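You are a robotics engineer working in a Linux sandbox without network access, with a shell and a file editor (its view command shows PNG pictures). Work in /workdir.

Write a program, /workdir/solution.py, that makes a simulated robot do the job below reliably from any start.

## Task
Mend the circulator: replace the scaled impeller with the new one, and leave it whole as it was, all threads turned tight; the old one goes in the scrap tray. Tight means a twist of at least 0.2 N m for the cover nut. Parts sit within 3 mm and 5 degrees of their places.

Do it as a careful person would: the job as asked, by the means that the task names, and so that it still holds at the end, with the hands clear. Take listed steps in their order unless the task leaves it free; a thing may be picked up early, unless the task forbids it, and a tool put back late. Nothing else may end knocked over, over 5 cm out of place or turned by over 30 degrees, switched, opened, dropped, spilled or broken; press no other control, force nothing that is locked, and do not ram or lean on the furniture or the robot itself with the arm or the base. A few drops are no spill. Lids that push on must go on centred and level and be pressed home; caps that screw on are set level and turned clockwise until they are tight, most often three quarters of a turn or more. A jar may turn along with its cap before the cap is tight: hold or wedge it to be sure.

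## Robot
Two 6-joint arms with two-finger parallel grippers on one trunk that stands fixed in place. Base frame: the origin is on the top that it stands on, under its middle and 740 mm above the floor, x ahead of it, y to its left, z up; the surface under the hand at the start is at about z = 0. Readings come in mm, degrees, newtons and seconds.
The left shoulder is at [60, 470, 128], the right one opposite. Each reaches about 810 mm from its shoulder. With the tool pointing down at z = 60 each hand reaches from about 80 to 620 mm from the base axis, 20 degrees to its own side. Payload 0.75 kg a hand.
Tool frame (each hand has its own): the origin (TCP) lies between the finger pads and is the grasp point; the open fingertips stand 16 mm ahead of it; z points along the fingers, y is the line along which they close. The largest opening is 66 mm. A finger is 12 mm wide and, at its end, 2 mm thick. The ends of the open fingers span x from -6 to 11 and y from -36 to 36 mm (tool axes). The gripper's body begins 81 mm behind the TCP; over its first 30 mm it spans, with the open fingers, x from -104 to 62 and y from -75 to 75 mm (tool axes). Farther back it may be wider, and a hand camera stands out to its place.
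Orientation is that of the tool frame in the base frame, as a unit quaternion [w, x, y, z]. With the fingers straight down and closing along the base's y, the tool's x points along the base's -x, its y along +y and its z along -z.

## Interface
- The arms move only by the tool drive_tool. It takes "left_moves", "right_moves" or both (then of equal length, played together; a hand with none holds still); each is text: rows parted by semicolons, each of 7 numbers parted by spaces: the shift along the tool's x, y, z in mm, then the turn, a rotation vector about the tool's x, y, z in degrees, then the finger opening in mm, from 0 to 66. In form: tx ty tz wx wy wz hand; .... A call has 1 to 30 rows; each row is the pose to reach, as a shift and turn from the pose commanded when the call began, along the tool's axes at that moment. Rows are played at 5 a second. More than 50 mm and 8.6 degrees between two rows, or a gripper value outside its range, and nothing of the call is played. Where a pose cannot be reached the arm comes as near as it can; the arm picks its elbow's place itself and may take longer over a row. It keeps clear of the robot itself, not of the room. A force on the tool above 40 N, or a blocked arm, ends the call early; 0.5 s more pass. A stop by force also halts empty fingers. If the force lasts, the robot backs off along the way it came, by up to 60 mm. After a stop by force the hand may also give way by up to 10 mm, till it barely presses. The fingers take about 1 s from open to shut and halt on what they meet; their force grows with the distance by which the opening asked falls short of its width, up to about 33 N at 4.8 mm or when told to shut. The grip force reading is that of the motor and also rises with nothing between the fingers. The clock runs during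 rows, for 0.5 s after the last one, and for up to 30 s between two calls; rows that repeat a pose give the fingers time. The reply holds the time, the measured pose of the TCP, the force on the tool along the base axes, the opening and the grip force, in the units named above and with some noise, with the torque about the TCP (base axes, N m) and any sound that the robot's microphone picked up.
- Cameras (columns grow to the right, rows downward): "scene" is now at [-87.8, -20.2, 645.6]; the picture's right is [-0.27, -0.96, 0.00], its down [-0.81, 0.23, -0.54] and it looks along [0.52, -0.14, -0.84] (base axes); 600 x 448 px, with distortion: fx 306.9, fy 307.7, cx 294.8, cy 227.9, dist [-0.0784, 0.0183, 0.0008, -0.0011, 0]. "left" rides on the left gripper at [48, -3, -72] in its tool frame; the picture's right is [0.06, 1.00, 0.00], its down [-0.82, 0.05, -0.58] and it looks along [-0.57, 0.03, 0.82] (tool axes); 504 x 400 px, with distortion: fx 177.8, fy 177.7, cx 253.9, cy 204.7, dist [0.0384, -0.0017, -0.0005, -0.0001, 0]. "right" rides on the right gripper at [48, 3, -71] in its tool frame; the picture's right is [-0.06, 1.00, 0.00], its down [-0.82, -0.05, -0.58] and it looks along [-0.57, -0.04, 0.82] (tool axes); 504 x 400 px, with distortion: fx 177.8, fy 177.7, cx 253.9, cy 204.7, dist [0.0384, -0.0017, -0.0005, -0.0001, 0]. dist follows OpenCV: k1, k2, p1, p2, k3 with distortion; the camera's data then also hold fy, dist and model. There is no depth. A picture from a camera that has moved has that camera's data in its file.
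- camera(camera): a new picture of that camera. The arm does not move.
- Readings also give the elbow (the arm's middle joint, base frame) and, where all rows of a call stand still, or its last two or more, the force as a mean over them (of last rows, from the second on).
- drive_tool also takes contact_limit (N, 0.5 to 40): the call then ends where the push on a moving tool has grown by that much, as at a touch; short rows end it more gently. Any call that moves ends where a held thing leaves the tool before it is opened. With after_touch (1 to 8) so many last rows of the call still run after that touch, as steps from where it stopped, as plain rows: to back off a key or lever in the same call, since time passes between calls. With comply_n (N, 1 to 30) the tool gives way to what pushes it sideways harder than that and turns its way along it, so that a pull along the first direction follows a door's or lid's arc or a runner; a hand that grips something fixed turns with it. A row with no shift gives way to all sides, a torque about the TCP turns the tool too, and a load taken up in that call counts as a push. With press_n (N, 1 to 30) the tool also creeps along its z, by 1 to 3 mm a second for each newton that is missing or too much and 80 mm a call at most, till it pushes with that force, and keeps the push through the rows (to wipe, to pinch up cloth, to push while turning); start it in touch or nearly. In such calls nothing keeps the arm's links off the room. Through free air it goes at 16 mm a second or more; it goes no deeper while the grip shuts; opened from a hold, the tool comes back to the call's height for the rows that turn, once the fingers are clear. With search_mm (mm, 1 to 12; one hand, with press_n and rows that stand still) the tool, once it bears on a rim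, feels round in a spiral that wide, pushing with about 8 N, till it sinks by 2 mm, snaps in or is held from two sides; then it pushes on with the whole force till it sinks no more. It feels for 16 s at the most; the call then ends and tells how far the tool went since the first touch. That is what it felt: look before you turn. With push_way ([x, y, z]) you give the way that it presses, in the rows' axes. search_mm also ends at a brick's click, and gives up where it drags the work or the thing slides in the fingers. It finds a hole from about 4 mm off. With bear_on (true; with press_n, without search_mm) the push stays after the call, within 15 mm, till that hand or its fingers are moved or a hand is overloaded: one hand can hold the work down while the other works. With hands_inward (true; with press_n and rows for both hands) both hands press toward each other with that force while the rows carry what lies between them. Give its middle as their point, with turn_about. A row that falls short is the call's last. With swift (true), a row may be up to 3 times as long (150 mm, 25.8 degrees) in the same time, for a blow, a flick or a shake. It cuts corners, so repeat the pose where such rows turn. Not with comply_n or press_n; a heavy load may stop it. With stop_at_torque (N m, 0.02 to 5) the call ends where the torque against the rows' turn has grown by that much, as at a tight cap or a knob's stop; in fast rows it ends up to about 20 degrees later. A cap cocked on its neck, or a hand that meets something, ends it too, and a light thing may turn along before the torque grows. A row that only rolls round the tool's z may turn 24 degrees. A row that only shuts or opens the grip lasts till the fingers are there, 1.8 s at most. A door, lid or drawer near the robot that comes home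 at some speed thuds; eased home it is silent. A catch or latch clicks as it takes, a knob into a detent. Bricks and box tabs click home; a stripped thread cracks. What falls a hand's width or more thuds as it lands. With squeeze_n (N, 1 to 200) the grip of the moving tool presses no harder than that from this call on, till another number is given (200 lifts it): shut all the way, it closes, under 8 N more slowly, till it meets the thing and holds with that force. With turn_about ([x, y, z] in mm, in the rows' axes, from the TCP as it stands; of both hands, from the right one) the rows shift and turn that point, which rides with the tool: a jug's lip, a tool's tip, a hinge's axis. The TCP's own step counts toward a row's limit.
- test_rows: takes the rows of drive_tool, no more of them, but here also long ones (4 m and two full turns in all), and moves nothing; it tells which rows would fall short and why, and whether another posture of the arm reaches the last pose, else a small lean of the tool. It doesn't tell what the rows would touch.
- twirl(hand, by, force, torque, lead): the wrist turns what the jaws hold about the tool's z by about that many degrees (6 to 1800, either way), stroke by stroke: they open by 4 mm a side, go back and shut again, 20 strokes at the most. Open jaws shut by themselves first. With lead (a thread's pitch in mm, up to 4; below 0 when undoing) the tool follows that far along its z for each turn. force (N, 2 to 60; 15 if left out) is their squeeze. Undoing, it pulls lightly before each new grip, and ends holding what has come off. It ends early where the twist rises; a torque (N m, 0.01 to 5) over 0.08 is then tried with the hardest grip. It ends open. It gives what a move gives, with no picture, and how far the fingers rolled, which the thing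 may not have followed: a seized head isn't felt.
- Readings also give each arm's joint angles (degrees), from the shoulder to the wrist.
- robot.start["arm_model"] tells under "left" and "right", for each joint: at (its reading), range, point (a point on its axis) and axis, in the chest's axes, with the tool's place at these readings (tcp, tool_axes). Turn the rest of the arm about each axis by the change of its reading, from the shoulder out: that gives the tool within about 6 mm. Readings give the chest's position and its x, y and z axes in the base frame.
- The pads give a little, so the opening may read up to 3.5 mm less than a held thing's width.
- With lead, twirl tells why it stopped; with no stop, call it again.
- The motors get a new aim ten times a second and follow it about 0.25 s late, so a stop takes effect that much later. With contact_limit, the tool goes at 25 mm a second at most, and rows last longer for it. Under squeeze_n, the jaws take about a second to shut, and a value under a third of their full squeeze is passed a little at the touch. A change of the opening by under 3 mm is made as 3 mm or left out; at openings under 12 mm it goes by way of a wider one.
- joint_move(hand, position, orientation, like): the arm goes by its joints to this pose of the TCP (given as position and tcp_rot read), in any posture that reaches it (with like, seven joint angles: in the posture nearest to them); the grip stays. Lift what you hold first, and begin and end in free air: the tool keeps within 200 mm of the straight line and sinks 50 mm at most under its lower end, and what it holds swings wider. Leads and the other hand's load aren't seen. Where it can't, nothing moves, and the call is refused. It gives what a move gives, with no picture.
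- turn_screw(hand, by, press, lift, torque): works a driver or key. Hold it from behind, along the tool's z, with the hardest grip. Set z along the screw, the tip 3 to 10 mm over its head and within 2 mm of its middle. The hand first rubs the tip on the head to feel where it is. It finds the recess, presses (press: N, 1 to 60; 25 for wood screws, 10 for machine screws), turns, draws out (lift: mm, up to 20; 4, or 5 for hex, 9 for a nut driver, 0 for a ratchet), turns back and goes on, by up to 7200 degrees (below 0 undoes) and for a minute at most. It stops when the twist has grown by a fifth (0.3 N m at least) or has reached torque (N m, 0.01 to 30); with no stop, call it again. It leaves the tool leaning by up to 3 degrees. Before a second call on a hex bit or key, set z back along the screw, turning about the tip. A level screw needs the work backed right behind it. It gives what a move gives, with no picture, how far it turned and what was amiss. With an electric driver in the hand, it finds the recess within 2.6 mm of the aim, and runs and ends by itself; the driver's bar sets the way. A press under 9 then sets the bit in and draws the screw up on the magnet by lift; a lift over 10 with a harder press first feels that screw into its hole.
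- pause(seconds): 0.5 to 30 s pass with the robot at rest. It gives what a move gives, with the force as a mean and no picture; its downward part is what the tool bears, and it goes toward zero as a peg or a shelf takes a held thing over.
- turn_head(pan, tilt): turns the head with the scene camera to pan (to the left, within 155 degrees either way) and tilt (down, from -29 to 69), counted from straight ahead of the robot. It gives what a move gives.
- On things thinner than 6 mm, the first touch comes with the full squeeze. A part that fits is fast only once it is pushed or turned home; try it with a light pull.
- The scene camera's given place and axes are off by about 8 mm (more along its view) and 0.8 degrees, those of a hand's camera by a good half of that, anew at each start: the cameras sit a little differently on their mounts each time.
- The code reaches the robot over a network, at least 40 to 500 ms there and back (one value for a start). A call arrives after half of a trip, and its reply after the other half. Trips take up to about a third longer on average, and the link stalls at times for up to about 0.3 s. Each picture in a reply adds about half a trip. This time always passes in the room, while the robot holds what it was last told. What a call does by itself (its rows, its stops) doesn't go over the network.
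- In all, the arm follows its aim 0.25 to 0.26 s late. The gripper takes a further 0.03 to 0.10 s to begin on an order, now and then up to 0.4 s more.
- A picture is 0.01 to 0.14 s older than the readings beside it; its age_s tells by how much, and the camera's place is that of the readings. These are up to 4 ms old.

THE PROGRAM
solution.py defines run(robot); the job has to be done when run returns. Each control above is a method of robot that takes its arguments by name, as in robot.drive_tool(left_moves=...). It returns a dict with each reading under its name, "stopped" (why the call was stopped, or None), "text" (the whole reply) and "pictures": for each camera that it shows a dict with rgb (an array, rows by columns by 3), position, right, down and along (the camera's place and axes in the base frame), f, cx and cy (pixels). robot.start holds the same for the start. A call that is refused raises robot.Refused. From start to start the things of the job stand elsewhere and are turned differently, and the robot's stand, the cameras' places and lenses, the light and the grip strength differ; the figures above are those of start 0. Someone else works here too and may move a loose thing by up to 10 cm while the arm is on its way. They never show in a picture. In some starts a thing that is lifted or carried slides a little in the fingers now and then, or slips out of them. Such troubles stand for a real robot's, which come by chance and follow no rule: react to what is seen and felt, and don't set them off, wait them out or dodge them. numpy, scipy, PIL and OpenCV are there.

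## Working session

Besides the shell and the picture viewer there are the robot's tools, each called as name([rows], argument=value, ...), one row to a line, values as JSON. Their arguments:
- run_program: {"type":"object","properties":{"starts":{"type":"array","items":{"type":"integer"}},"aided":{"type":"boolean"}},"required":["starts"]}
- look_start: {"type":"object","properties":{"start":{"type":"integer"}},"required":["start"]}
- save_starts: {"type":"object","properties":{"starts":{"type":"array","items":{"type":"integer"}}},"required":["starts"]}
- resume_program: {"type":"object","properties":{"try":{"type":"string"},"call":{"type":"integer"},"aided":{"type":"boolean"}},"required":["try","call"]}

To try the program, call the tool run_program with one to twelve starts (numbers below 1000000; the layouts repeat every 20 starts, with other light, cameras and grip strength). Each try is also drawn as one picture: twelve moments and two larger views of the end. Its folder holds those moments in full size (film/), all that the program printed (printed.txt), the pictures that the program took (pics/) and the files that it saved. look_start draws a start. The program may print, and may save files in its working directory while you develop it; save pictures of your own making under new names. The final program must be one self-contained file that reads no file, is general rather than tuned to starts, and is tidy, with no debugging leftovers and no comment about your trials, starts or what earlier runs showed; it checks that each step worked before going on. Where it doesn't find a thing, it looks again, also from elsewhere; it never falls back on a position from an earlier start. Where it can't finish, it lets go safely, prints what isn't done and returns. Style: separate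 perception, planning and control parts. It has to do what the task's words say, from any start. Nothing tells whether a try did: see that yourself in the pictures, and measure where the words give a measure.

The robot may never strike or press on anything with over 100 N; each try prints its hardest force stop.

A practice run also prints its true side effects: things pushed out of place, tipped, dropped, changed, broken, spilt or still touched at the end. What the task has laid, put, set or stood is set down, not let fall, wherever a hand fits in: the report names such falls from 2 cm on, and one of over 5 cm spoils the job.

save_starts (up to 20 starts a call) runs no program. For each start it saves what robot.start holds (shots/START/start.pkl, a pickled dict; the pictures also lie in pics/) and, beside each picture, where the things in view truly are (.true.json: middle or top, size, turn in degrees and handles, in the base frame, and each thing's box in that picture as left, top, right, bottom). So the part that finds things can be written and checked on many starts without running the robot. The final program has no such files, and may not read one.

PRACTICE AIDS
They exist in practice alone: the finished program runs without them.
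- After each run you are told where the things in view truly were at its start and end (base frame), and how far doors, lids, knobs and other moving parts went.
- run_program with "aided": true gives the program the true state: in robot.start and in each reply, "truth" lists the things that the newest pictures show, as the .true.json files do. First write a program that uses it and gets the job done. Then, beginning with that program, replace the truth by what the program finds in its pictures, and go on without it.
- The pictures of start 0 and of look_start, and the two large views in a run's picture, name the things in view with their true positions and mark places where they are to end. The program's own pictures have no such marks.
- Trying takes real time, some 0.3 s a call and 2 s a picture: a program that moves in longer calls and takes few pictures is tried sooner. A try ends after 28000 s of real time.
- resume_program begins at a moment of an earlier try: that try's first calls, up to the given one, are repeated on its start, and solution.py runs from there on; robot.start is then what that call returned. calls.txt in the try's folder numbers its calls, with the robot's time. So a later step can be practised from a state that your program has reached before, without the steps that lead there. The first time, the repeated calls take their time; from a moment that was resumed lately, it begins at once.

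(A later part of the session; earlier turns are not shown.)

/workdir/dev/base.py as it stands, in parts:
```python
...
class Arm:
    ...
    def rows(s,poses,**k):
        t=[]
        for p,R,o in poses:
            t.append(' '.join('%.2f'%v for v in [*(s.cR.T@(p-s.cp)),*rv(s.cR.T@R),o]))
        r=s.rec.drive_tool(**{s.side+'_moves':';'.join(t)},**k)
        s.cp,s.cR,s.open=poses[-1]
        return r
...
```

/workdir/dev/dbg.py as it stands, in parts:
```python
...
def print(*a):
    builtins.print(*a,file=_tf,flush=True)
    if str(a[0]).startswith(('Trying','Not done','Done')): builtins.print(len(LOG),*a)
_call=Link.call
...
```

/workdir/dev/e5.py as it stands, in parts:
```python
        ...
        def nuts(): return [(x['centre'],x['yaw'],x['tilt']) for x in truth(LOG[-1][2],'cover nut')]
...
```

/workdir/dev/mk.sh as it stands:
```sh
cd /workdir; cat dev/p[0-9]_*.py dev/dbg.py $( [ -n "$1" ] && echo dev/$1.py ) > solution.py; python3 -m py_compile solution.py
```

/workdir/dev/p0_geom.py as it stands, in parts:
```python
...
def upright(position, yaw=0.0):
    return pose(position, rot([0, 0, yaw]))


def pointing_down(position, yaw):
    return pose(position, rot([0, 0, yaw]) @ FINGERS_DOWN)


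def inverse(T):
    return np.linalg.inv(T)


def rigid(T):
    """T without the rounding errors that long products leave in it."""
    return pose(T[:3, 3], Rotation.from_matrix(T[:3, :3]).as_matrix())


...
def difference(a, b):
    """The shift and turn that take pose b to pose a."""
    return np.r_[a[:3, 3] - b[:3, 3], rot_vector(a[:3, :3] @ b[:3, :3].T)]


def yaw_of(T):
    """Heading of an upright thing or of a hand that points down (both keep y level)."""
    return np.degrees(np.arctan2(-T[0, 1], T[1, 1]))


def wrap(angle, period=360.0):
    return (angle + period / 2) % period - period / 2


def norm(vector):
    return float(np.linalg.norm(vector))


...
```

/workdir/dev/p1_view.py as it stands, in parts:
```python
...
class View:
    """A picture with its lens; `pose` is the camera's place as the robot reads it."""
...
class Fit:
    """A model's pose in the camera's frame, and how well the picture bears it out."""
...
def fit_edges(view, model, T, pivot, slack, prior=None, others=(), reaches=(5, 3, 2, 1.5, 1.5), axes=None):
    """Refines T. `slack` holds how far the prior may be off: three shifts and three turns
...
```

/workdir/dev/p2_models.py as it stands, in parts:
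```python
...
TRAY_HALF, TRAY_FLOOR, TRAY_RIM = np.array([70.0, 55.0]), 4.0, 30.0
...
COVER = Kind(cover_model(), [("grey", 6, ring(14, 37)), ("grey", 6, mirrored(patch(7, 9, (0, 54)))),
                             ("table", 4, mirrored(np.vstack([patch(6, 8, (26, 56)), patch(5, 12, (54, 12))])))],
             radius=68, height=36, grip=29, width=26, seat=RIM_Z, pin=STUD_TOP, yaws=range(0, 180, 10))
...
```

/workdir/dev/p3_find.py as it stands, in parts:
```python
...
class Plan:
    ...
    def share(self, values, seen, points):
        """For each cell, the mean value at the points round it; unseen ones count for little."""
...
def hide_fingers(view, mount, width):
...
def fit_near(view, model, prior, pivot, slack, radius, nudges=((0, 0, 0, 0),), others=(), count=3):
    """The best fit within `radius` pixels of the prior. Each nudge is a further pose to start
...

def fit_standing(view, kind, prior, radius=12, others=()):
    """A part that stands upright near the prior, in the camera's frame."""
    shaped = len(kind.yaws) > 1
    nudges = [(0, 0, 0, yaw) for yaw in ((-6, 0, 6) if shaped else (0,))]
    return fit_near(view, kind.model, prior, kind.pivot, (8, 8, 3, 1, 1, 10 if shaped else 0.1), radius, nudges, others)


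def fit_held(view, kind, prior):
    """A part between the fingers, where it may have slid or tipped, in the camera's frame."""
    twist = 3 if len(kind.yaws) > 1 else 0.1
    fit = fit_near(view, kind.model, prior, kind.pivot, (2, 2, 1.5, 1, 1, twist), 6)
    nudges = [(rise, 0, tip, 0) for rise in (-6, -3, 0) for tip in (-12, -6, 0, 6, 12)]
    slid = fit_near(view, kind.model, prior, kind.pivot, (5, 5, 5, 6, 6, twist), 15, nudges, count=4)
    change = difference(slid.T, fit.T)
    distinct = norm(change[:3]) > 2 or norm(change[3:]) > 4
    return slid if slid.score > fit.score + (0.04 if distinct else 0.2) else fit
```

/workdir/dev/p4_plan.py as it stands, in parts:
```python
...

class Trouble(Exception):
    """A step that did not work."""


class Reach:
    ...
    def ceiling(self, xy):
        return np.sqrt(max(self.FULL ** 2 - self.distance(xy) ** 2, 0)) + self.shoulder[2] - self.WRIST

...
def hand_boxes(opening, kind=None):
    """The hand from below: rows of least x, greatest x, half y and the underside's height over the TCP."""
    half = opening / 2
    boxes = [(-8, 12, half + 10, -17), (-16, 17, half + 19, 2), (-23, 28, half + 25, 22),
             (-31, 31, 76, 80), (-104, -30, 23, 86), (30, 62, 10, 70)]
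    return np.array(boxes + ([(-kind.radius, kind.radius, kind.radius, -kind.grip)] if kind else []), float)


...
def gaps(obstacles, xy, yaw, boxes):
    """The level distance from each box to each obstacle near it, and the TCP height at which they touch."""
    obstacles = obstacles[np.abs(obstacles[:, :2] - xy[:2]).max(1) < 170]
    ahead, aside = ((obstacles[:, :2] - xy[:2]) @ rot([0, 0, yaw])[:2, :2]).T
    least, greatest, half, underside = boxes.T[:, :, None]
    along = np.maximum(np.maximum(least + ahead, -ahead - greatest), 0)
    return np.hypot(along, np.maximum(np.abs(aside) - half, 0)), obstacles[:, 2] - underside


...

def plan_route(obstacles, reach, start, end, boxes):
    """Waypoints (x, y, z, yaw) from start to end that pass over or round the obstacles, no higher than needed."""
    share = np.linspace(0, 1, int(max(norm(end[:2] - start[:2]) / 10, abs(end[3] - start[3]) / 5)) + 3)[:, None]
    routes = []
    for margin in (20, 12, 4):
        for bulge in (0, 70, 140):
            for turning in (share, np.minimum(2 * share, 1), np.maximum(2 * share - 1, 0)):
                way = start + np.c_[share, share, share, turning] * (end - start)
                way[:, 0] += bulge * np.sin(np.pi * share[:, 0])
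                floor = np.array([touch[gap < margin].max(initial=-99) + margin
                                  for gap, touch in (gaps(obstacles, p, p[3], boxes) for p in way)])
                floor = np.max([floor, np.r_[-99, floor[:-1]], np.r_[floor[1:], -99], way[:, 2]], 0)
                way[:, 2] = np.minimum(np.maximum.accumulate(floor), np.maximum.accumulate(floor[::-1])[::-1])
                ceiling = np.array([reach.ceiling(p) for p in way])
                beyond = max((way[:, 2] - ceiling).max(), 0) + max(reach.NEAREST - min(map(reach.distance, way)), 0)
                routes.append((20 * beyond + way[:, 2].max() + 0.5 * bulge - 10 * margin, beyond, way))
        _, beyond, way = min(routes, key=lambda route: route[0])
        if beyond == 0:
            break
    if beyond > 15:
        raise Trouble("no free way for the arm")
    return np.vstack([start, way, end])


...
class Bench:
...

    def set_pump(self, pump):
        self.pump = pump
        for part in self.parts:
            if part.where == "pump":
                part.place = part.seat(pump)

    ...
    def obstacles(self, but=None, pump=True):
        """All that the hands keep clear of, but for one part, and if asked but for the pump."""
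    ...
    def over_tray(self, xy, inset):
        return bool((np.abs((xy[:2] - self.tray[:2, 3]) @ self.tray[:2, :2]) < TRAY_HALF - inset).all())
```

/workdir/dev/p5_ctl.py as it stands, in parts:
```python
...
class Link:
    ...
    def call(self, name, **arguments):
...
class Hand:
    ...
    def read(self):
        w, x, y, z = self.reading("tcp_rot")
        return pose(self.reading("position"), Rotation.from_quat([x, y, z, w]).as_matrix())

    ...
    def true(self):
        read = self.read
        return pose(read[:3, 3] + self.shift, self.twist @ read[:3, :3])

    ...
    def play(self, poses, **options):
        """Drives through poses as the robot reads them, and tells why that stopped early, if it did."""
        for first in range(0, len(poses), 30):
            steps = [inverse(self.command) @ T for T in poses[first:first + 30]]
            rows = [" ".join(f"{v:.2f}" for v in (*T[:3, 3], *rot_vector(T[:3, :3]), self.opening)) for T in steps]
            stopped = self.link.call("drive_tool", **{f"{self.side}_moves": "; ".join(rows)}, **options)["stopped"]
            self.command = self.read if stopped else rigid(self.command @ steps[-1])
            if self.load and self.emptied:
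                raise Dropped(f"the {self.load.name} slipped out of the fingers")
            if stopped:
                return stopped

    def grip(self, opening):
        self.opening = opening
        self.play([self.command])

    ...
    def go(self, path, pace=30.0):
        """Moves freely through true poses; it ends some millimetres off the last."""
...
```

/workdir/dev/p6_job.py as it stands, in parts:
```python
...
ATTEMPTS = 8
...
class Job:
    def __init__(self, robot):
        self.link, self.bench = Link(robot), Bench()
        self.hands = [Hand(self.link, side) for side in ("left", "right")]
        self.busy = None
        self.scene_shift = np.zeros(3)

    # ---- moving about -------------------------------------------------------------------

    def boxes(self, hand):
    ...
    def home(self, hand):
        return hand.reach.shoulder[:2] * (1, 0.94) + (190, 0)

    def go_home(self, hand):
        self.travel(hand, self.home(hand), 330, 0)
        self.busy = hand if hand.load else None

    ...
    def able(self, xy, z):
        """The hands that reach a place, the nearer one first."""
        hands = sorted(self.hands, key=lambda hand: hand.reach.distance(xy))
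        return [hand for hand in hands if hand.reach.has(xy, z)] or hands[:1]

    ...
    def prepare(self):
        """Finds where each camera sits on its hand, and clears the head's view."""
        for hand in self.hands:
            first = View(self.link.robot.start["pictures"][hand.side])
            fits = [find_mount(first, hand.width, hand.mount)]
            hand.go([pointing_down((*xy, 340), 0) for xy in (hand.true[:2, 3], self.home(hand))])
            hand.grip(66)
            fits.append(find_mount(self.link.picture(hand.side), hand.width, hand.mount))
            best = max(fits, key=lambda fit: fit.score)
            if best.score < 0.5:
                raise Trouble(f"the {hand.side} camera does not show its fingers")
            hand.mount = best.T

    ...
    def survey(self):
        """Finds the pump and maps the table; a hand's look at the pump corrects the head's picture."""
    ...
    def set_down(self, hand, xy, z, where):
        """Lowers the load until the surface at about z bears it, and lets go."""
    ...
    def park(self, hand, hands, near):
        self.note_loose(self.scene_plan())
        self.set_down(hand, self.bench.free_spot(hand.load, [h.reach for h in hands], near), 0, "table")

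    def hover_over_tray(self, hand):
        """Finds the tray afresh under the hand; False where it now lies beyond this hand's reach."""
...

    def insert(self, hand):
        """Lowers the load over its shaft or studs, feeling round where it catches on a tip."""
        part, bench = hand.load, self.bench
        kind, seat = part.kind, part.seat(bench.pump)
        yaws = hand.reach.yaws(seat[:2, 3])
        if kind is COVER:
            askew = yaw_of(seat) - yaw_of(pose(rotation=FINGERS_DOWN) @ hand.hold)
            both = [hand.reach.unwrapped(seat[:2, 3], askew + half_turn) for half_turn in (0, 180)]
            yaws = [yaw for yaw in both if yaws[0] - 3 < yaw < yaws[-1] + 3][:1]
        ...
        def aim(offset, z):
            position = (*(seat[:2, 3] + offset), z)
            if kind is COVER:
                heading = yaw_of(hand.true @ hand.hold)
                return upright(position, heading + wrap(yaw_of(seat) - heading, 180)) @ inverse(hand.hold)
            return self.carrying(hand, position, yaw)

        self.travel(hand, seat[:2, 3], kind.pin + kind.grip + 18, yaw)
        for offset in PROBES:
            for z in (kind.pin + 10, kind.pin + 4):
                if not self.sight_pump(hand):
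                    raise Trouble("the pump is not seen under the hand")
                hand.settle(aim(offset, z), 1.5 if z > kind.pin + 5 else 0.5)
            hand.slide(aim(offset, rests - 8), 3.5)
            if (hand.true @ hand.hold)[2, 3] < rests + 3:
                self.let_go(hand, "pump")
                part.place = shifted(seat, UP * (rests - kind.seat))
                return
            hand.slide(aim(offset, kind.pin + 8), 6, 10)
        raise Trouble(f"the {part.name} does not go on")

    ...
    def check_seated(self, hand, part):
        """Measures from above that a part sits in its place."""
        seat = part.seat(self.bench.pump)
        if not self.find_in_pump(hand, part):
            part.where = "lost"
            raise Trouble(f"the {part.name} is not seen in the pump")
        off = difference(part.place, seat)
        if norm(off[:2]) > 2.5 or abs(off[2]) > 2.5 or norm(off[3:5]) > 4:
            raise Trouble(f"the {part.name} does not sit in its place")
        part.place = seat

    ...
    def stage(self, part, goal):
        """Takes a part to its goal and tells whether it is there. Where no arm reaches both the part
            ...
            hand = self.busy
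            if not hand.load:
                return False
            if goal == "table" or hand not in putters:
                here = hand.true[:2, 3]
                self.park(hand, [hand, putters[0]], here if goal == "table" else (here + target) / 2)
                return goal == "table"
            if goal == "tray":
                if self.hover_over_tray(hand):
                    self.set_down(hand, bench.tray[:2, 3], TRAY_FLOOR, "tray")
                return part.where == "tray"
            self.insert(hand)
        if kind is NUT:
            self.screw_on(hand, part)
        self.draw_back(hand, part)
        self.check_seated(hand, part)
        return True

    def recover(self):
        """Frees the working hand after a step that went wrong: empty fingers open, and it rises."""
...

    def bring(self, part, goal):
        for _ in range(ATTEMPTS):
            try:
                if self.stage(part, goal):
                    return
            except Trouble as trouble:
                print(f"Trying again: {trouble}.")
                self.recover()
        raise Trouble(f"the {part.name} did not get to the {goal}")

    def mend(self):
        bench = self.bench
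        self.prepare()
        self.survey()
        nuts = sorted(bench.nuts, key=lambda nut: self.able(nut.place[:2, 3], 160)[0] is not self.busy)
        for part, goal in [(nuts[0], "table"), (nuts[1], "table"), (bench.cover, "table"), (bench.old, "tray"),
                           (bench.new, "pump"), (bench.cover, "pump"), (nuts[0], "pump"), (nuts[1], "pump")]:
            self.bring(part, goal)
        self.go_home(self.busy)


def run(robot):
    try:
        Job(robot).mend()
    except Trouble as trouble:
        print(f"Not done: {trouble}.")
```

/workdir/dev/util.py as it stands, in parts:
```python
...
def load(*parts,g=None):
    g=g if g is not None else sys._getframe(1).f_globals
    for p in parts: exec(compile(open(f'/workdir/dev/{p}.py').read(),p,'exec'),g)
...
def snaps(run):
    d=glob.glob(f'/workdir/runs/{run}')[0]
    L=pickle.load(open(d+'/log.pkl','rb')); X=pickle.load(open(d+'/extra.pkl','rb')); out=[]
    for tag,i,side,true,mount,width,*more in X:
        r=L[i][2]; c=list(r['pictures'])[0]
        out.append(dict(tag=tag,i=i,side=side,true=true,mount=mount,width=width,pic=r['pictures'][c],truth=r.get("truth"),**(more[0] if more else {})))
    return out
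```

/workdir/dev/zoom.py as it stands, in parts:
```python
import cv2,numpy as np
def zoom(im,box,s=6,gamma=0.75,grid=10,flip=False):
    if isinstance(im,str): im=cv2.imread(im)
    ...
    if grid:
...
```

```bash
cd /workdir; ls runs | tail -30; grep -h '  !' runs/011_start3/trace.txt | head -8 | cut -c1-420; echo; grep -h '  !' runs/01[01]_start*/trace.txt | sed 's/^  ! [0-9]* [0-9.]* //' | sed 's/[-0-9.]\+/N/g' | sort | uniq -c | sort -rn | cut -c1-330 | head -30; cat dev/util.py
```

```text
003_start0
004_start3
004_start5
004_start6
004_start8
005_start0
005_start10
005_start5
006_start0
006_start10
007_start0
007_start10
008_start0
008_start10
009_start0
009_start10
010_start0
010_start10
011_start1
011_start11
011_start12
011_start13
011_start2
011_start3
011_start4
011_start5
011_start6
011_start7
011_start8
011_start9
  ! 4 6.3 ['right hand out of reach, approached as far as the arm can: row 1 (row 1: joint 5 at its end (1 is at the shoulder); short by 26.0 mm and 1.0 degrees)']
  ! 12 26.1 ['stopped in row 15 (left hand): the arm was blocked (hand on the other arm); the commanded pose is now the measured one']
  ! 89 166.0 ['stopped in row 27 (left hand): the arm was blocked (hand on the other arm); the commanded pose is now the measured one']
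  ! 99 180.3 ['left hand out of reach, approached as far as the arm can: row 10 (row 10: the arm would meet the other arm; short by 10.0 mm and 9.0 degrees)']
  ! 101 181.5 ['left hand out of reach, approached as far as the arm can: row 1 (row 1: the arm would meet the other arm; short by 10.0 mm and 6.0 degrees)']
  ! 102 182.6 ['left hand out of reach, approached as far as the arm can: row 1 (row 1: the arm would meet the other arm; short by 6.0 mm and 4.0 degrees)']
  ! 104 189.0 ['left hand out of reach, approached as far as the arm can: row 13 (row 13: joint 6 at its end (1 is at the shoulder); short by 8.0 mm and 0.0 degrees)']
  ! 105 190.1 ['left hand out of reach, approached as far as the arm can: row 2 (row 2: joint 6 at its end (1 is at the shoulder); short by 12.0 mm and 0.0 degrees)']

     86 ['left hand out of reach, approached as far as the arm can: row N (row N: joint N at its end (N is at the shoulder); short by N mm and N degrees)']
     37 ["left hand out of reach, approached as far as the arm can: row N (row N: the arm would meet the robot's body; short by N mm and N degrees)"]
      5 ['left hand out of reach, approached as far as the arm can: row N (row N: the arm would meet the other arm; short by N mm and N degrees)']
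      4 ['stopped in row N (left hand): the force on the tool passed its limit at N N (the readings are from after the stop); the commanded pose is now the measured one']
      2 ['stopped in row N (left hand): the arm was blocked (hand on the other arm); the commanded pose is now the measured one']
      2 ['right hand out of reach, approached as far as the arm can: row N (row N: joint N at its end (N is at the shoulder); short by N mm and N degrees)']
import sys,pickle,glob,json,time; sys.path.insert(0,'/workdir/dev')
import numpy as np,cv2
np.set_printoptions(precision=2, suppress=True, linewidth=200)
from zoom import zoom; from mont import mont
def load(*parts,g=None):
    g=g if g is not None else sys._getframe(1).f_globals
    for p in parts: exec(compile(open(f'/workdir/dev/{p}.py').read(),p,'exec'),g)
def overlay(view,items,G,s=4,pad=12,box=None,gamma=0.75):
    """items: (model,T,others)"""
    allp=[]
    for m,T,oth in items:
        P,Tn,lab=G['visible_edges'](view,m,T,oth)
        if len(P)==0: continue
        px,n=G['edge_pixels'](view,T,P,Tn); off,w=G['edge_offsets'](view,px,n,1.5)
        allp.append((px,(w>0)&(np.abs(off)<0.9)))
    if box is None:
        A=np.vstack([a for a,b in allp]) if allp else np.array([[0,0],[view.width,view.height]])
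        box=(max(0,int(A[:,0].min()-pad)),max(0,int(A[:,1].min()-pad)),min(view.width,int(A[:,0].max()+pad)),min(view.height,int(A[:,1].max()+pad)))
    if s<0: s=max(1,int(-s/max(box[2]-box[0],box[3]-box[1])))
    im=zoom(view.rgb[:,:,::-1],box,s=s,gamma=gamma,grid=0)
    for px,ok in allp:
        for p,o in zip(px,ok):
            cv2.circle(im,(int((p[0]-box[0]+.5)*s*16-8),int((p[1]-box[1]+.5)*s*16-8)),18,(0,255,0) if o else (0,0,255),-1,cv2.LINE_AA,4)
    return im
def logpics(run):
    L=pickle.load(open(glob.glob(f'/workdir/runs/{run}_*/log.pkl')[0],'rb')); out=[]; last=None
    for i,(n,k,r) in enumerate(L):
        if 'left_position' in r: last=r
        for c,p in (r.get('pictures') or {}).items(): out.append((i,c,p,last,r.get('truth')))
    return out

def snaps(run):
    d=glob.glob(f'/workdir/runs/{run}')[0]
    L=pickle.load(open(d+'/log.pkl','rb')); X=pickle.load(open(d+'/extra.pkl','rb')); out=[]
    for tag,i,side,true,mount,width,*more in X:
        r=L[i][2]; c=list(r['pictures'])[0]
        out.append(dict(tag=tag,i=i,side=side,true=true,mount=mount,width=width,pic=r['pictures'][c],truth=r.get("truth"),**(more[0] if more else {})))
    return out
```

```bash
cd /workdir; python3 - <<'E'
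import pickle
L=pickle.load(open('runs/011_start3/log.pkl','rb'))
for i in range(0,8):
    n,k,r=L[i]
    print(i,n,{a:(b[:200] if isinstance(b,str) else b) for a,b in k.items()})
    if i in(4,5): print(r['text']); print([x for x in r.keys()])
E
```

```text
0 start {}
1 drive_tool {'left_moves': '0.42 0.42 -29.90 0.49 -0.49 -0.21 66.00; 2.67 11.21 -48.92 0.80 -0.80 -0.34 66.00; 8.20 40.59 -48.43 0.80 -0.80 -0.34 66.00; 13.74 69.98 -47.94 0.80 -0.80 -0.34 66.00; 19.27 99.36 -47.45 0.80 -0.80 -0'}
2 drive_tool {'left_moves': '0.00 0.00 0.00 0.00 0.00 0.00 66.00'}
3 camera {'camera': 'left'}
4 drive_tool {'right_moves': '0.89 -1.23 -29.79 -0.61 -0.34 0.27 66.00; 2.34 -10.89 -50.59 -1.03 -0.57 0.46 66.00; 5.12 -40.58 -50.03 -1.03 -0.57 0.46 66.00; 7.90 -70.27 -49.47 -1.03 -0.57 0.46 66.00; 10.67 -99.96 -48.91 -1.03 -0.'}
time: 6.3
left_position: [250.2, 441.6, 339.1]
left_tcp_rot: [0.001, -0.003, 1.0, -0.005]
left_wrist_force: [4.2, -2.2, 5.1]
left_moment: [0.03, -0.07, 0.12]
left_width: 66.0
left_grip_force: 0.1
left_joint angles: [7.9, -27.3, 0.0, 94.3, 0.6, 112.8, 8.4]
left_elbow: [-24.0, 481.9, 421.8]
right_position: [283.8, -47.4, 295.6]
right_tcp_rot: [-0.003, -0.003, 1.0, -0.006]
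right_wrist_force: [-3.7, -7.3, -3.1]
right_moment: [0.1, 0.02, 0.02]
right_width: 66.0
right_grip_force: 0.0
right_joint angles: [62.1, 39.1, 0.0, 16.0, 0.0, 125.8, 61.6]
right_elbow: [170.0, -262.0, 323.0]
right hand out of reach, approached as far as the arm can: row 1 (row 1: joint 5 at its end (1 is at the shoulder); short by 26.0 mm and 1.0 degrees)
right joints allow a turn about the tool's z of: [110.0, -230.0]
chest position: [0.1, 0.0, 128.1]
chest axes: [[1.0, 0.0, 0.0], [0.0, 1.0, 0.0], [0.0, 0.0, 1.0]]
head pan, tilt: [2.0, 61.4]
['stopped', 'text', 'time', 'left_position', 'left_tcp_rot', 'left_wrist_force', 'left_moment', 'left_width', 'left_grip_force', 'left_joint angles', 'left_elbow', 'right_position', 'right_tcp_rot', 'right_wrist_force', 'right_moment', 'right_width', 'right_grip_force', 'right_joint angles', 'right_elbow', 'right hand out of reach, approached as far as the arm can', "right joints allow a turn about the tool's z of", 'chest position', 'chest axes', 'head pan, tilt', 'truth', 'pictures']
5 drive_tool {'right_moves': '0.00 0.00 0.00 0.00 0.00 0.00 66.00'}
time: 7.2
left_position: [250.2, 441.7, 339.1]
left_tcp_rot: [0.0, -0.003, 1.0, -0.005]
left_wrist_force: [4.0, -2.7, 3.5]
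left_mean force: [4.6, -2.45, 4.07]
left_moment: [0.05, -0.13, 0.17]
left_width: 66.0
left_grip_force: 0.0
left_joint angles: [7.9, -27.3, 0.0, 94.3, 0.6, 112.8, 8.4]
left_elbow: [-24.0, 481.9, 421.8]
right_position: [283.8, -47.4, 295.6]
right_tcp_rot: [-0.003, -0.003, 1.0, -0.006]
right_wrist_force: [-3.9, -6.8, -3.0]
right_mean force: [-3.71, -6.92, -3.11]
right_moment: [0.15, 0.02, 0.02]
right_width: 66.0
right_grip_force: 0.0
right_joint angles: [62.1, 39.1, 0.0, 15.9, 0.0, 125.8, 61.6]
right_elbow: [170.0, -262.0, 323.0]
right joints allow a turn about the tool's z of: [110.0, -230.0]
chest position: [0.1, 0.0, 128.1]
chest axes: [[1.0, 0.0, 0.0], [0.0, 1.0, 0.0], [0.0, 0.0, 1.0]]
head pan, tilt: [2.0, 61.4]
['stopped', 'text', 'time', 'left_position', 'left_tcp_rot', 'left_wrist_force', 'left_mean force', 'left_moment', 'left_width', 'left_grip_force', 'left_joint angles', 'left_elbow', 'right_position', 'right_tcp_rot', 'right_wrist_force', 'right_mean force', 'right_moment', 'right_width', 'right_grip_force', 'right_joint angles', 'right_elbow', "right joints allow a turn about the tool's z of", 'chest position', 'chest axes', 'head pan, tilt', 'truth', 'pictures']
6 camera {'camera': 'right'}
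7 turn_head {'pan': 0, 'tilt': 62}
```

```bash
cd /workdir; grep -c '  !' runs/01[01]_start*/trace.txt; python3 - <<'E'
import pickle,glob,numpy as np
for d in sorted(glob.glob('shots/*/start.pkl'),key=lambda s:int(s.split('/')[1])):
    s=pickle.load(open(d,'rb'))
    print(d.split('/')[1],np.round(s['left_position']),np.round(s['right_position']),s['left_joint angles'][3],s['right_joint angles'][3],s['left_joint angles'][5],s['right_joint angles'][5])
print(s['arm_model']['left']['range'])
E
```

```text
runs/011_start1/trace.txt:0
runs/011_start11/trace.txt:0
runs/011_start12/trace.txt:0
runs/011_start13/trace.txt:0
runs/011_start2/trace.txt:0
runs/011_start3/trace.txt:40
runs/011_start4/trace.txt:95
runs/011_start5/trace.txt:0
runs/011_start6/trace.txt:0
runs/011_start7/trace.txt:1
runs/011_start8/trace.txt:0
runs/011_start9/trace.txt:0
0 [294. 198. 291.] [275. -86. 289.] 75.6 49.4 103.6 111.1
1 [307. 176. 290.] [ 271. -100.  290.] 69.1 55.2 105.0 109.1
2 [396. 469. 284.] [ 308. -372.  292.] 82.5 94.5 101.5 102.3
3 [295. 196. 291.] [285. -46. 289.] 75.0 20.0 103.7 123.5
4 [318. 155. 290.] [282. -60. 289.] 61.7 35.2 107.0 116.7
5 [396. 469. 283.] [ 279. -218.  291.] 82.7 81.5 101.2 102.6
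6 [396. 472. 284.] [ 333. -293.  291.] 82.6 83.4 101.3 102.3
7 [300. 470. 324.] [ 249. -337.  348.] 91.1 86.1 109.0 113.9
8 [265. 116. 290.] [273. -92. 290.] 61.1 51.8 107.2 110.2
9 [317. 158. 290.] [ 266. -112.  290.] 62.9 59.7 106.6 107.6
10 [300. 469. 324.] [ 284. -308.  321.] 91.1 85.8 109.0 107.8
11 [318. 154. 290.] [ 303. -183.  291.] 61.5 71.2 107.1 104.5
12 [272.  98. 290.] [ 311. -168.  290.] 54.2 66.2 109.4 105.8
13 [300. 471. 324.] [ 300. -470.  324.] 91.0 91.0 109.0 109.0
14 [306. 328. 291.] [ 300. -470.  324.] 91.5 91.1 102.1 109.0
15 [295. 196. 291.] [ 300. -469.  324.] 75.0 91.0 103.7 109.0
16 [396. 469. 284.] [ 378. -444.  291.] 82.5 84.6 101.3 102.3
17 [274.  93. 289.] [273. -94. 290.] 52.3 52.9 110.0 109.8
18 [300. 470. 324.] [ 305. -428.  319.] 91.1 90.9 109.0 107.9
19 [305. 181. 290.] [282. -60. 289.] 70.4 35.0 104.7 116.8
[[-175.0, 175.0], [-104.0, 70.0], [0.0, 0.0], [2.0, 178.0], [-175.0, 175.0], [-105.0, 126.0], [-175.0, 175.0]]
```

```bash
cd /workdir/dev; cp -r /workdir/dev /workdir/dev_bak3 2>/dev/null; python3 - <<'E'
import re
def sub(f,a,b,n=1):
    s=open(f).read(); assert s.count(a)==n,(f,a,s.count(a)); open(f,'w').write(s.replace(a,b))

# 1. rows that fall short
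sub('p5_ctl.py','''            stopped = self.link.call("drive_tool", **{f"{self.side}_moves": "; ".join(rows)}, **options)["stopped"]
            self.command = self.read if stopped else rigid(self.command @ steps[-1])
''','''            lead = inverse(self.read) @ self.command
            reply = self.link.call("drive_tool", **{f"{self.side}_moves": "; ".join(rows)}, **options)
            stopped = reply["stopped"]
            self.command = self.read if stopped else rigid(self.command @ steps[-1])
            if not stopped and "out of reach" in reply["text"]:
                stopped, self.command = "a pose was out of its reach", rigid(self.read @ lead)
''')
sub('p5_ctl.py','''        if stopped:
            raise Trouble(f"the {self.side} arm was stopped: {stopped}")
        last_move''','''        if stopped:
            raise Trouble(f"the {self.side} arm was stopped: {stopped}")
        if norm(difference(self.read, rows[-1])[:3]) > 25:
            self.command = self.read
            raise Trouble(f"the {self.side} hand did not arrive")
        last_move''')

# 3. route planner
sub('p4_plan.py','''    """The hand from below: rows of least x, greatest x, half y and the underside's height over the TCP."""
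    half = opening / 2
    boxes = [(-8, 12, half + 10, -17), (-16, 17, half + 19, 2), (-23, 28, half + 25, 22),
             (-31, 31, 76, 80), (-104, -30, 23, 86), (30, 62, 10, 70)]
    return np.array(boxes + ([(-kind.radius, kind.radius, kind.radius, -kind.grip)] if kind else []), float)
''','''    """The hand and its load from below, as rows of least x, greatest x, half y, a radius to grow
    these by, and the underside's height over the TCP."""
    half = opening / 2
    boxes = [(-8, 12, half + 10, 0, -17), (-16, 17, half + 19, 0, 2), (-23, 28, half + 25, 0, 22),
             (-31, 31, 76, 0, 80), (-104, -30, 23, 0, 86), (30, 62, 10, 0, 70)]
    return np.array(boxes + ([(0, 0, 0, kind.radius, -kind.grip)] if kind else []), float)
''')
sub('p4_plan.py','''    least, greatest, half, underside = boxes.T[:, :, None]
    along = np.maximum(np.maximum(least + ahead, -ahead - greatest), 0)
    return np.hypot(along, np.maximum(np.abs(aside) - half, 0)), obstacles[:, 2] - underside
''','''    least, greatest, half, radius, underside = boxes.T[:, :, None]
    along = np.maximum(np.maximum(least + ahead, -ahead - greatest), 0)
    gap = np.hypot(along, np.maximum(np.abs(aside) - half, 0)) - radius
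    return np.maximum(gap, 0), obstacles[:, 2] - underside
''')
sub('p4_plan.py','''def plan_route(''','''def safe_height(obstacles, reach, point, boxes, squeeze):
    """The least height of the TCP at a waypoint. What is too tall to pass over is kept `squeeze` away."""
    gap, touch = gaps(obstacles, point, point[3], boxes)
    near = gap < np.where(touch + MARGIN > reach.ceiling(point), squeeze, MARGIN)
    return touch[near].max(initial=-99) + MARGIN


def plan_route(''')
sub('p4_plan.py','''    for margin in (20, 12, 4):
        for bulge''','''    for squeeze in (MARGIN, 12, 4):
        for bulge''')
sub('p4_plan.py','''                floor = np.array([touch[gap < margin].max(initial=-99) + margin
                                  for gap, touch in (gaps(obstacles, p, p[3], boxes) for p in way)])
''','''                floor = np.array([safe_height(obstacles, reach, point, boxes, squeeze) for point in way])
''')
sub('p4_plan.py','0.5 * bulge - 10 * margin','0.5 * bulge - 10 * squeeze')
sub('p4_plan.py','''class Trouble(Exception):''','''MARGIN = 20.0


class Trouble(Exception):''')

# 2. prepare
sub('p6_job.py','''            hand.go([pointing_down((*xy, 340), 0) for xy in (hand.true[:2, 3], self.home(hand))])
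''','''            way, lowest = np.linspace(hand.true[:2, 3], self.home(hand), 12), hand.true[2, 3]
            hand.go([pointing_down((*xy, min(max(hand.reach.ceiling(xy), lowest), 340)), 0) for xy in way])
''')

# 4. the cover's ears
sub('p3_find.py','''def fit_standing(view, kind, prior, radius=12, others=()):
    """A part that stands upright near the prior, in the camera's frame."""
    shaped = len(kind.yaws) > 1
    nudges = [(0, 0, 0, yaw) for yaw in ((-6, 0, 6) if shaped else (0,))]
    return fit_near(view, kind.model, prior, kind.pivot, (8, 8, 3, 1, 1, 10 if shaped else 0.1), radius, nudges, others)
''','''def with_ears(view, kind, fit):
    """A fit that misses the cover's ears is turned to where they are; without them it counts for nothing."""
    if kind is not COVER or fit.share("ear") > 0.5:
        return fit
    trials = [fit_edges(view, kind.model, fit.T @ upright((0, 0, 0), yaw), kind.pivot, (2, 2, 1.5, 1, 1, 5))
              for yaw in range(-90, 90, 5)]
    best = max(trials, key=lambda trial: trial.score)
    return best if best.share("ear") > 0.45 else Fit(fit.T)


def fit_standing(view, kind, prior, radius=12):
    """A part that stands upright near the prior, in the camera's frame."""
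    nudges = [(0, 0, 0, yaw) for yaw in ((-6, 0, 6) if kind is COVER else (0,))]
    slack = (8, 8, 3, 1, 1, 10 if kind is COVER else 0.1)
    return with_ears(view, kind, fit_near(view, kind.model, prior, kind.pivot, slack, radius, nudges))
''')
sub('p3_find.py','''    twist = 3 if len(kind.yaws) > 1 else 0.1
''','''    twist = 3 if kind is COVER else 0.1
''')
sub('p3_find.py','''    return slid if slid.score > fit.score + (0.04 if distinct else 0.2) else fit
''','''    return with_ears(view, kind, slid if slid.score > fit.score + (0.04 if distinct else 0.2) else fit)
''')
E
cat v3.py
```

```text
from util import *
load('p0_geom','p1_view','p2_models','p3_find','p4_plan')
ims=[]
for d in sorted(glob.glob('/workdir/runs/011_*')):
    run=d.split('/')[-1]; S=snaps(run)
    for a,s in enumerate(S[:-1]):
        name,where,place=s['parts'][2]; nxt=S[a+1]
        v=None; cam=s['true']@inverse(s['mount'])
        if where=='hand' and s['tag'] in('sight_pump','set_down'): T=s['mount']@(nxt['hold'] if nxt['hold'] is not None else s['hold']); kind='held'
        elif where=='pump' and s['tag']=='find_in_pump' and s['parts'][0][1]!='pump' and s['parts'][1][1]!='pump': T=inverse(cam)@place; kind='seat'
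        elif where=='table' and s['tag']=='sight_part' and norm(place[:2,3]-s['true'][:2,3])<20: T=inverse(cam)@place; kind='table'
        else: continue
        v=View(s['pic']); hide_fingers(v,s['mount'],s['width'])
        f=fit_standing(v,COVER,T,12)
        out=[]
        for yaw in (0,12,30,60,90,120,150):
            g=fit_edges(v,COVER.model,f.T@upright((0,0,0),yaw),COVER.pivot,(1,1,1,.5,.5,3))
            out.append(f'{g.share("ear"):.2f}/{(g.labels=="ear").sum():3d}')
        print(run[4:],s['i'],kind,f'{f.score:.2f}',' '.join(out))
        if run=='011_start7' and s['i'] in(359,386,341) or run in('011_start5','011_start2') and kind=='seat' or run=='011_start12' and kind=='held' and len(ims)<1: ims.append(overlay(v,[(COVER.model,f.T,[])],globals(),s=-620,pad=40))
mont(ims,'/workdir/tmp/a.png',3,1)
```

```bash
cd /workdir/dev; python3 - <<'E'
def sub(f,a,b,n=1):
    s=open(f).read(); assert s.count(a)==n,(f,a,s.count(a)); open(f,'w').write(s.replace(a,b))
f='p6_job.py'
sub(f,'''                    raise Trouble("the pump is not seen under the hand")
''','''                    raise Trouble("the pump is not seen under the hand")
                if abs(wrap(yaw_of(aim(offset, z)) - hand.yaw)) > 20:
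                    raise Trouble(f"the {part.name} has turned in the fingers")
''')
sub(f,'''        if norm(off[:2]) > 2.5 or abs(off[2]) > 2.5 or norm(off[3:5]) > 4:
''','''        askew = abs(wrap(yaw_of(part.place) - yaw_of(seat), 180)) if part.kind is COVER else 0
        if norm(off[:2]) > 2.5 or abs(off[2]) > 2.5 or norm(off[3:5]) > 4 or askew > 4:
''')
sub(f,'''                if self.hover_over_tray(hand):
                    self.set_down(hand, bench.tray[:2, 3], TRAY_FLOOR, "tray")
                return part.where == "tray"
''','''                return self.scrap(hand)
''')
sub(f,'''    def insert(self, hand):''','''    def scrap(self, hand):
        """Sets the load down in the tray, and tells whether it is then seen to lie within it."""
        part, bench = hand.load, self.bench
        if not self.hover_over_tray(hand):
            return False
        self.set_down(hand, bench.tray[:2, 3], TRAY_FLOOR, "tray")
        self.hover_over_tray(hand)
        part.where = "tray" if bench.over_tray(part.place[:2, 3], 20) else "lost"
        return part.where == "tray"

    def insert(self, hand):''')
s=open(f).read()
i=s.index('    def bring(self, part, goal):')
s=s[:i]+'''    def bring(self, part, goal):
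        upset = False
        for _ in range(ATTEMPTS):
            try:
                if upset:
                    self.recover()
                upset = False
                if self.stage(part, goal):
                    return
            except Trouble as trouble:
                print(f"Trying again: {trouble}.")
                upset = True
        raise Trouble(f"the {part.name} did not get to the {goal}")

    def mend(self):
        self.prepare()
        self.survey()
        while self.steps:
            self.bring(*self.steps[0])
            del self.steps[0]

    def withdraw(self):
        """Sets down what is still held and takes the working hand away."""
        for _ in range(3):
            try:
                self.recover()
                if self.busy and self.busy.load:
                    self.park(self.busy, [self.busy], self.busy.true[:2, 3])
                if self.busy:
                    self.go_home(self.busy)
                return
            except Trouble as trouble:
                print(f"Trying again to withdraw: {trouble}.")


def run(robot):
    job = Job(robot)
    try:
        job.mend()
    except Trouble as trouble:
        print(f"Gave up: {trouble}.")
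    job.withdraw()
    for part, goal in job.steps:
        print(f"Not done: bringing the {part.name} to the {goal}.")
    if not job.steps:
        print("Done: the new impeller is in, the nuts are tight and the old impeller is in the scrap tray.")
'''
open(f,'w').write(s)
sub(f,'''        self.scene_shift = np.zeros(3)

''','''        self.scene_shift = np.zeros(3)
        self.steps = self.bench.steps()

''')
sub(f,'''        self.survey()
        while self.steps:''','''        self.survey()
        self.bench.nuts.sort(key=lambda nut: self.able(nut.place[:2, 3], 160)[0] is not self.busy)
        self.steps = self.bench.steps()
        while self.steps:''')
sub('p4_plan.py','''    def set_pump(self, pump):''','''    def steps(self):
        """The job, as parts and where each goes."""
        first, second = self.nuts
        return [(first, "table"), (second, "table"), (self.cover, "table"), (self.old, "tray"),
                (self.new, "pump"), (self.cover, "pump"), (first, "pump"), (second, "pump")]

    def set_pump(self, pump):''')
sub('dbg.py',"('Trying','Not done','Done')","('Trying','Not done','Done','Gave')")
E
sh mk.sh; cat > /workdir/dev/t9.py <<'E'
from util import *
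load('p0_geom','p1_view','p2_models','p3_find','p4_plan')
for run in ('011_start7','011_start5','011_start2'):
    S=snaps(run)
    for a,s in enumerate(S[:-1]):
        name,where,place=s['parts'][2]; cam=s['true']@inverse(s['mount'])
        v=View(s['pic']); hide_fingers(v,s['mount'],s['width']); t=time.time()
        if where=='hand' and s['tag'] in('sight_pump','set_down'): T=s['mount']@s['hold']; f=fit_held(v,COVER,T); k='held'
        elif where=='pump' and s['tag']=='find_in_pump' and s['parts'][0][1]!='pump' and s['parts'][1][1]!='pump': T=inverse(cam)@place; f=fit_standing(v,COVER,T,6); k='seat'
        else: continue
        print(run,s['i'],k,f'{f.score:.2f} ear {f.share("ear"):.2f}',difference(cam@f.T,cam@T),f'{time.time()-t:.1f}s')
E
python3 t9.py
```

```text
011_start7 238 held 0.87 ear 0.78 [ 0.44  0.31  0.07 -0.12  0.23  4.43] 0.6s
011_start7 359 held 0.60 ear 0.52 [ -3.3    4.14  -3.78   3.71   1.49 -28.61] 0.6s
011_start7 362 held 0.54 ear 0.49 [  0.34   0.13  -0.26   0.77  -0.69 -29.58] 0.6s
011_start7 386 seat 0.82 ear 0.87 [ -0.53   0.87  -0.22   0.3    0.25 -28.56] 0.4s
011_start5 158 held 0.85 ear 0.92 [-0.08  0.04  0.31 -0.15  0.27  0.01] 0.2s
011_start5 270 held 0.84 ear 0.85 [ 0.72 -0.45 -0.58  0.03 -0.32  0.09] 0.2s
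011_start5 272 held 0.81 ear 0.89 [-0.1   0.02  0.04  0.    0.22 -0.08] 0.2s
011_start5 291 seat 0.88 ear 0.81 [ 0.22 -0.47 -0.88  0.45  0.17 -0.09] 0.1s
011_start2 191 held 0.88 ear 0.86 [-0.02  0.01  0.54  0.05  0.42 -0.15] 0.2s
011_start2 298 held 0.78 ear 0.76 [-0.3  -0.11  0.23 -0.08 -0.37 -0.26] 0.2s
011_start2 302 held 0.76 ear 0.74 [-0.02  0.05 -0.03  0.05 -0.03 -0.  ] 0.2s
011_start2 322 seat 0.89 ear 0.76 [ 0.42  0.19 -0.6   0.01  0.03 -0.03] 0.1s
```

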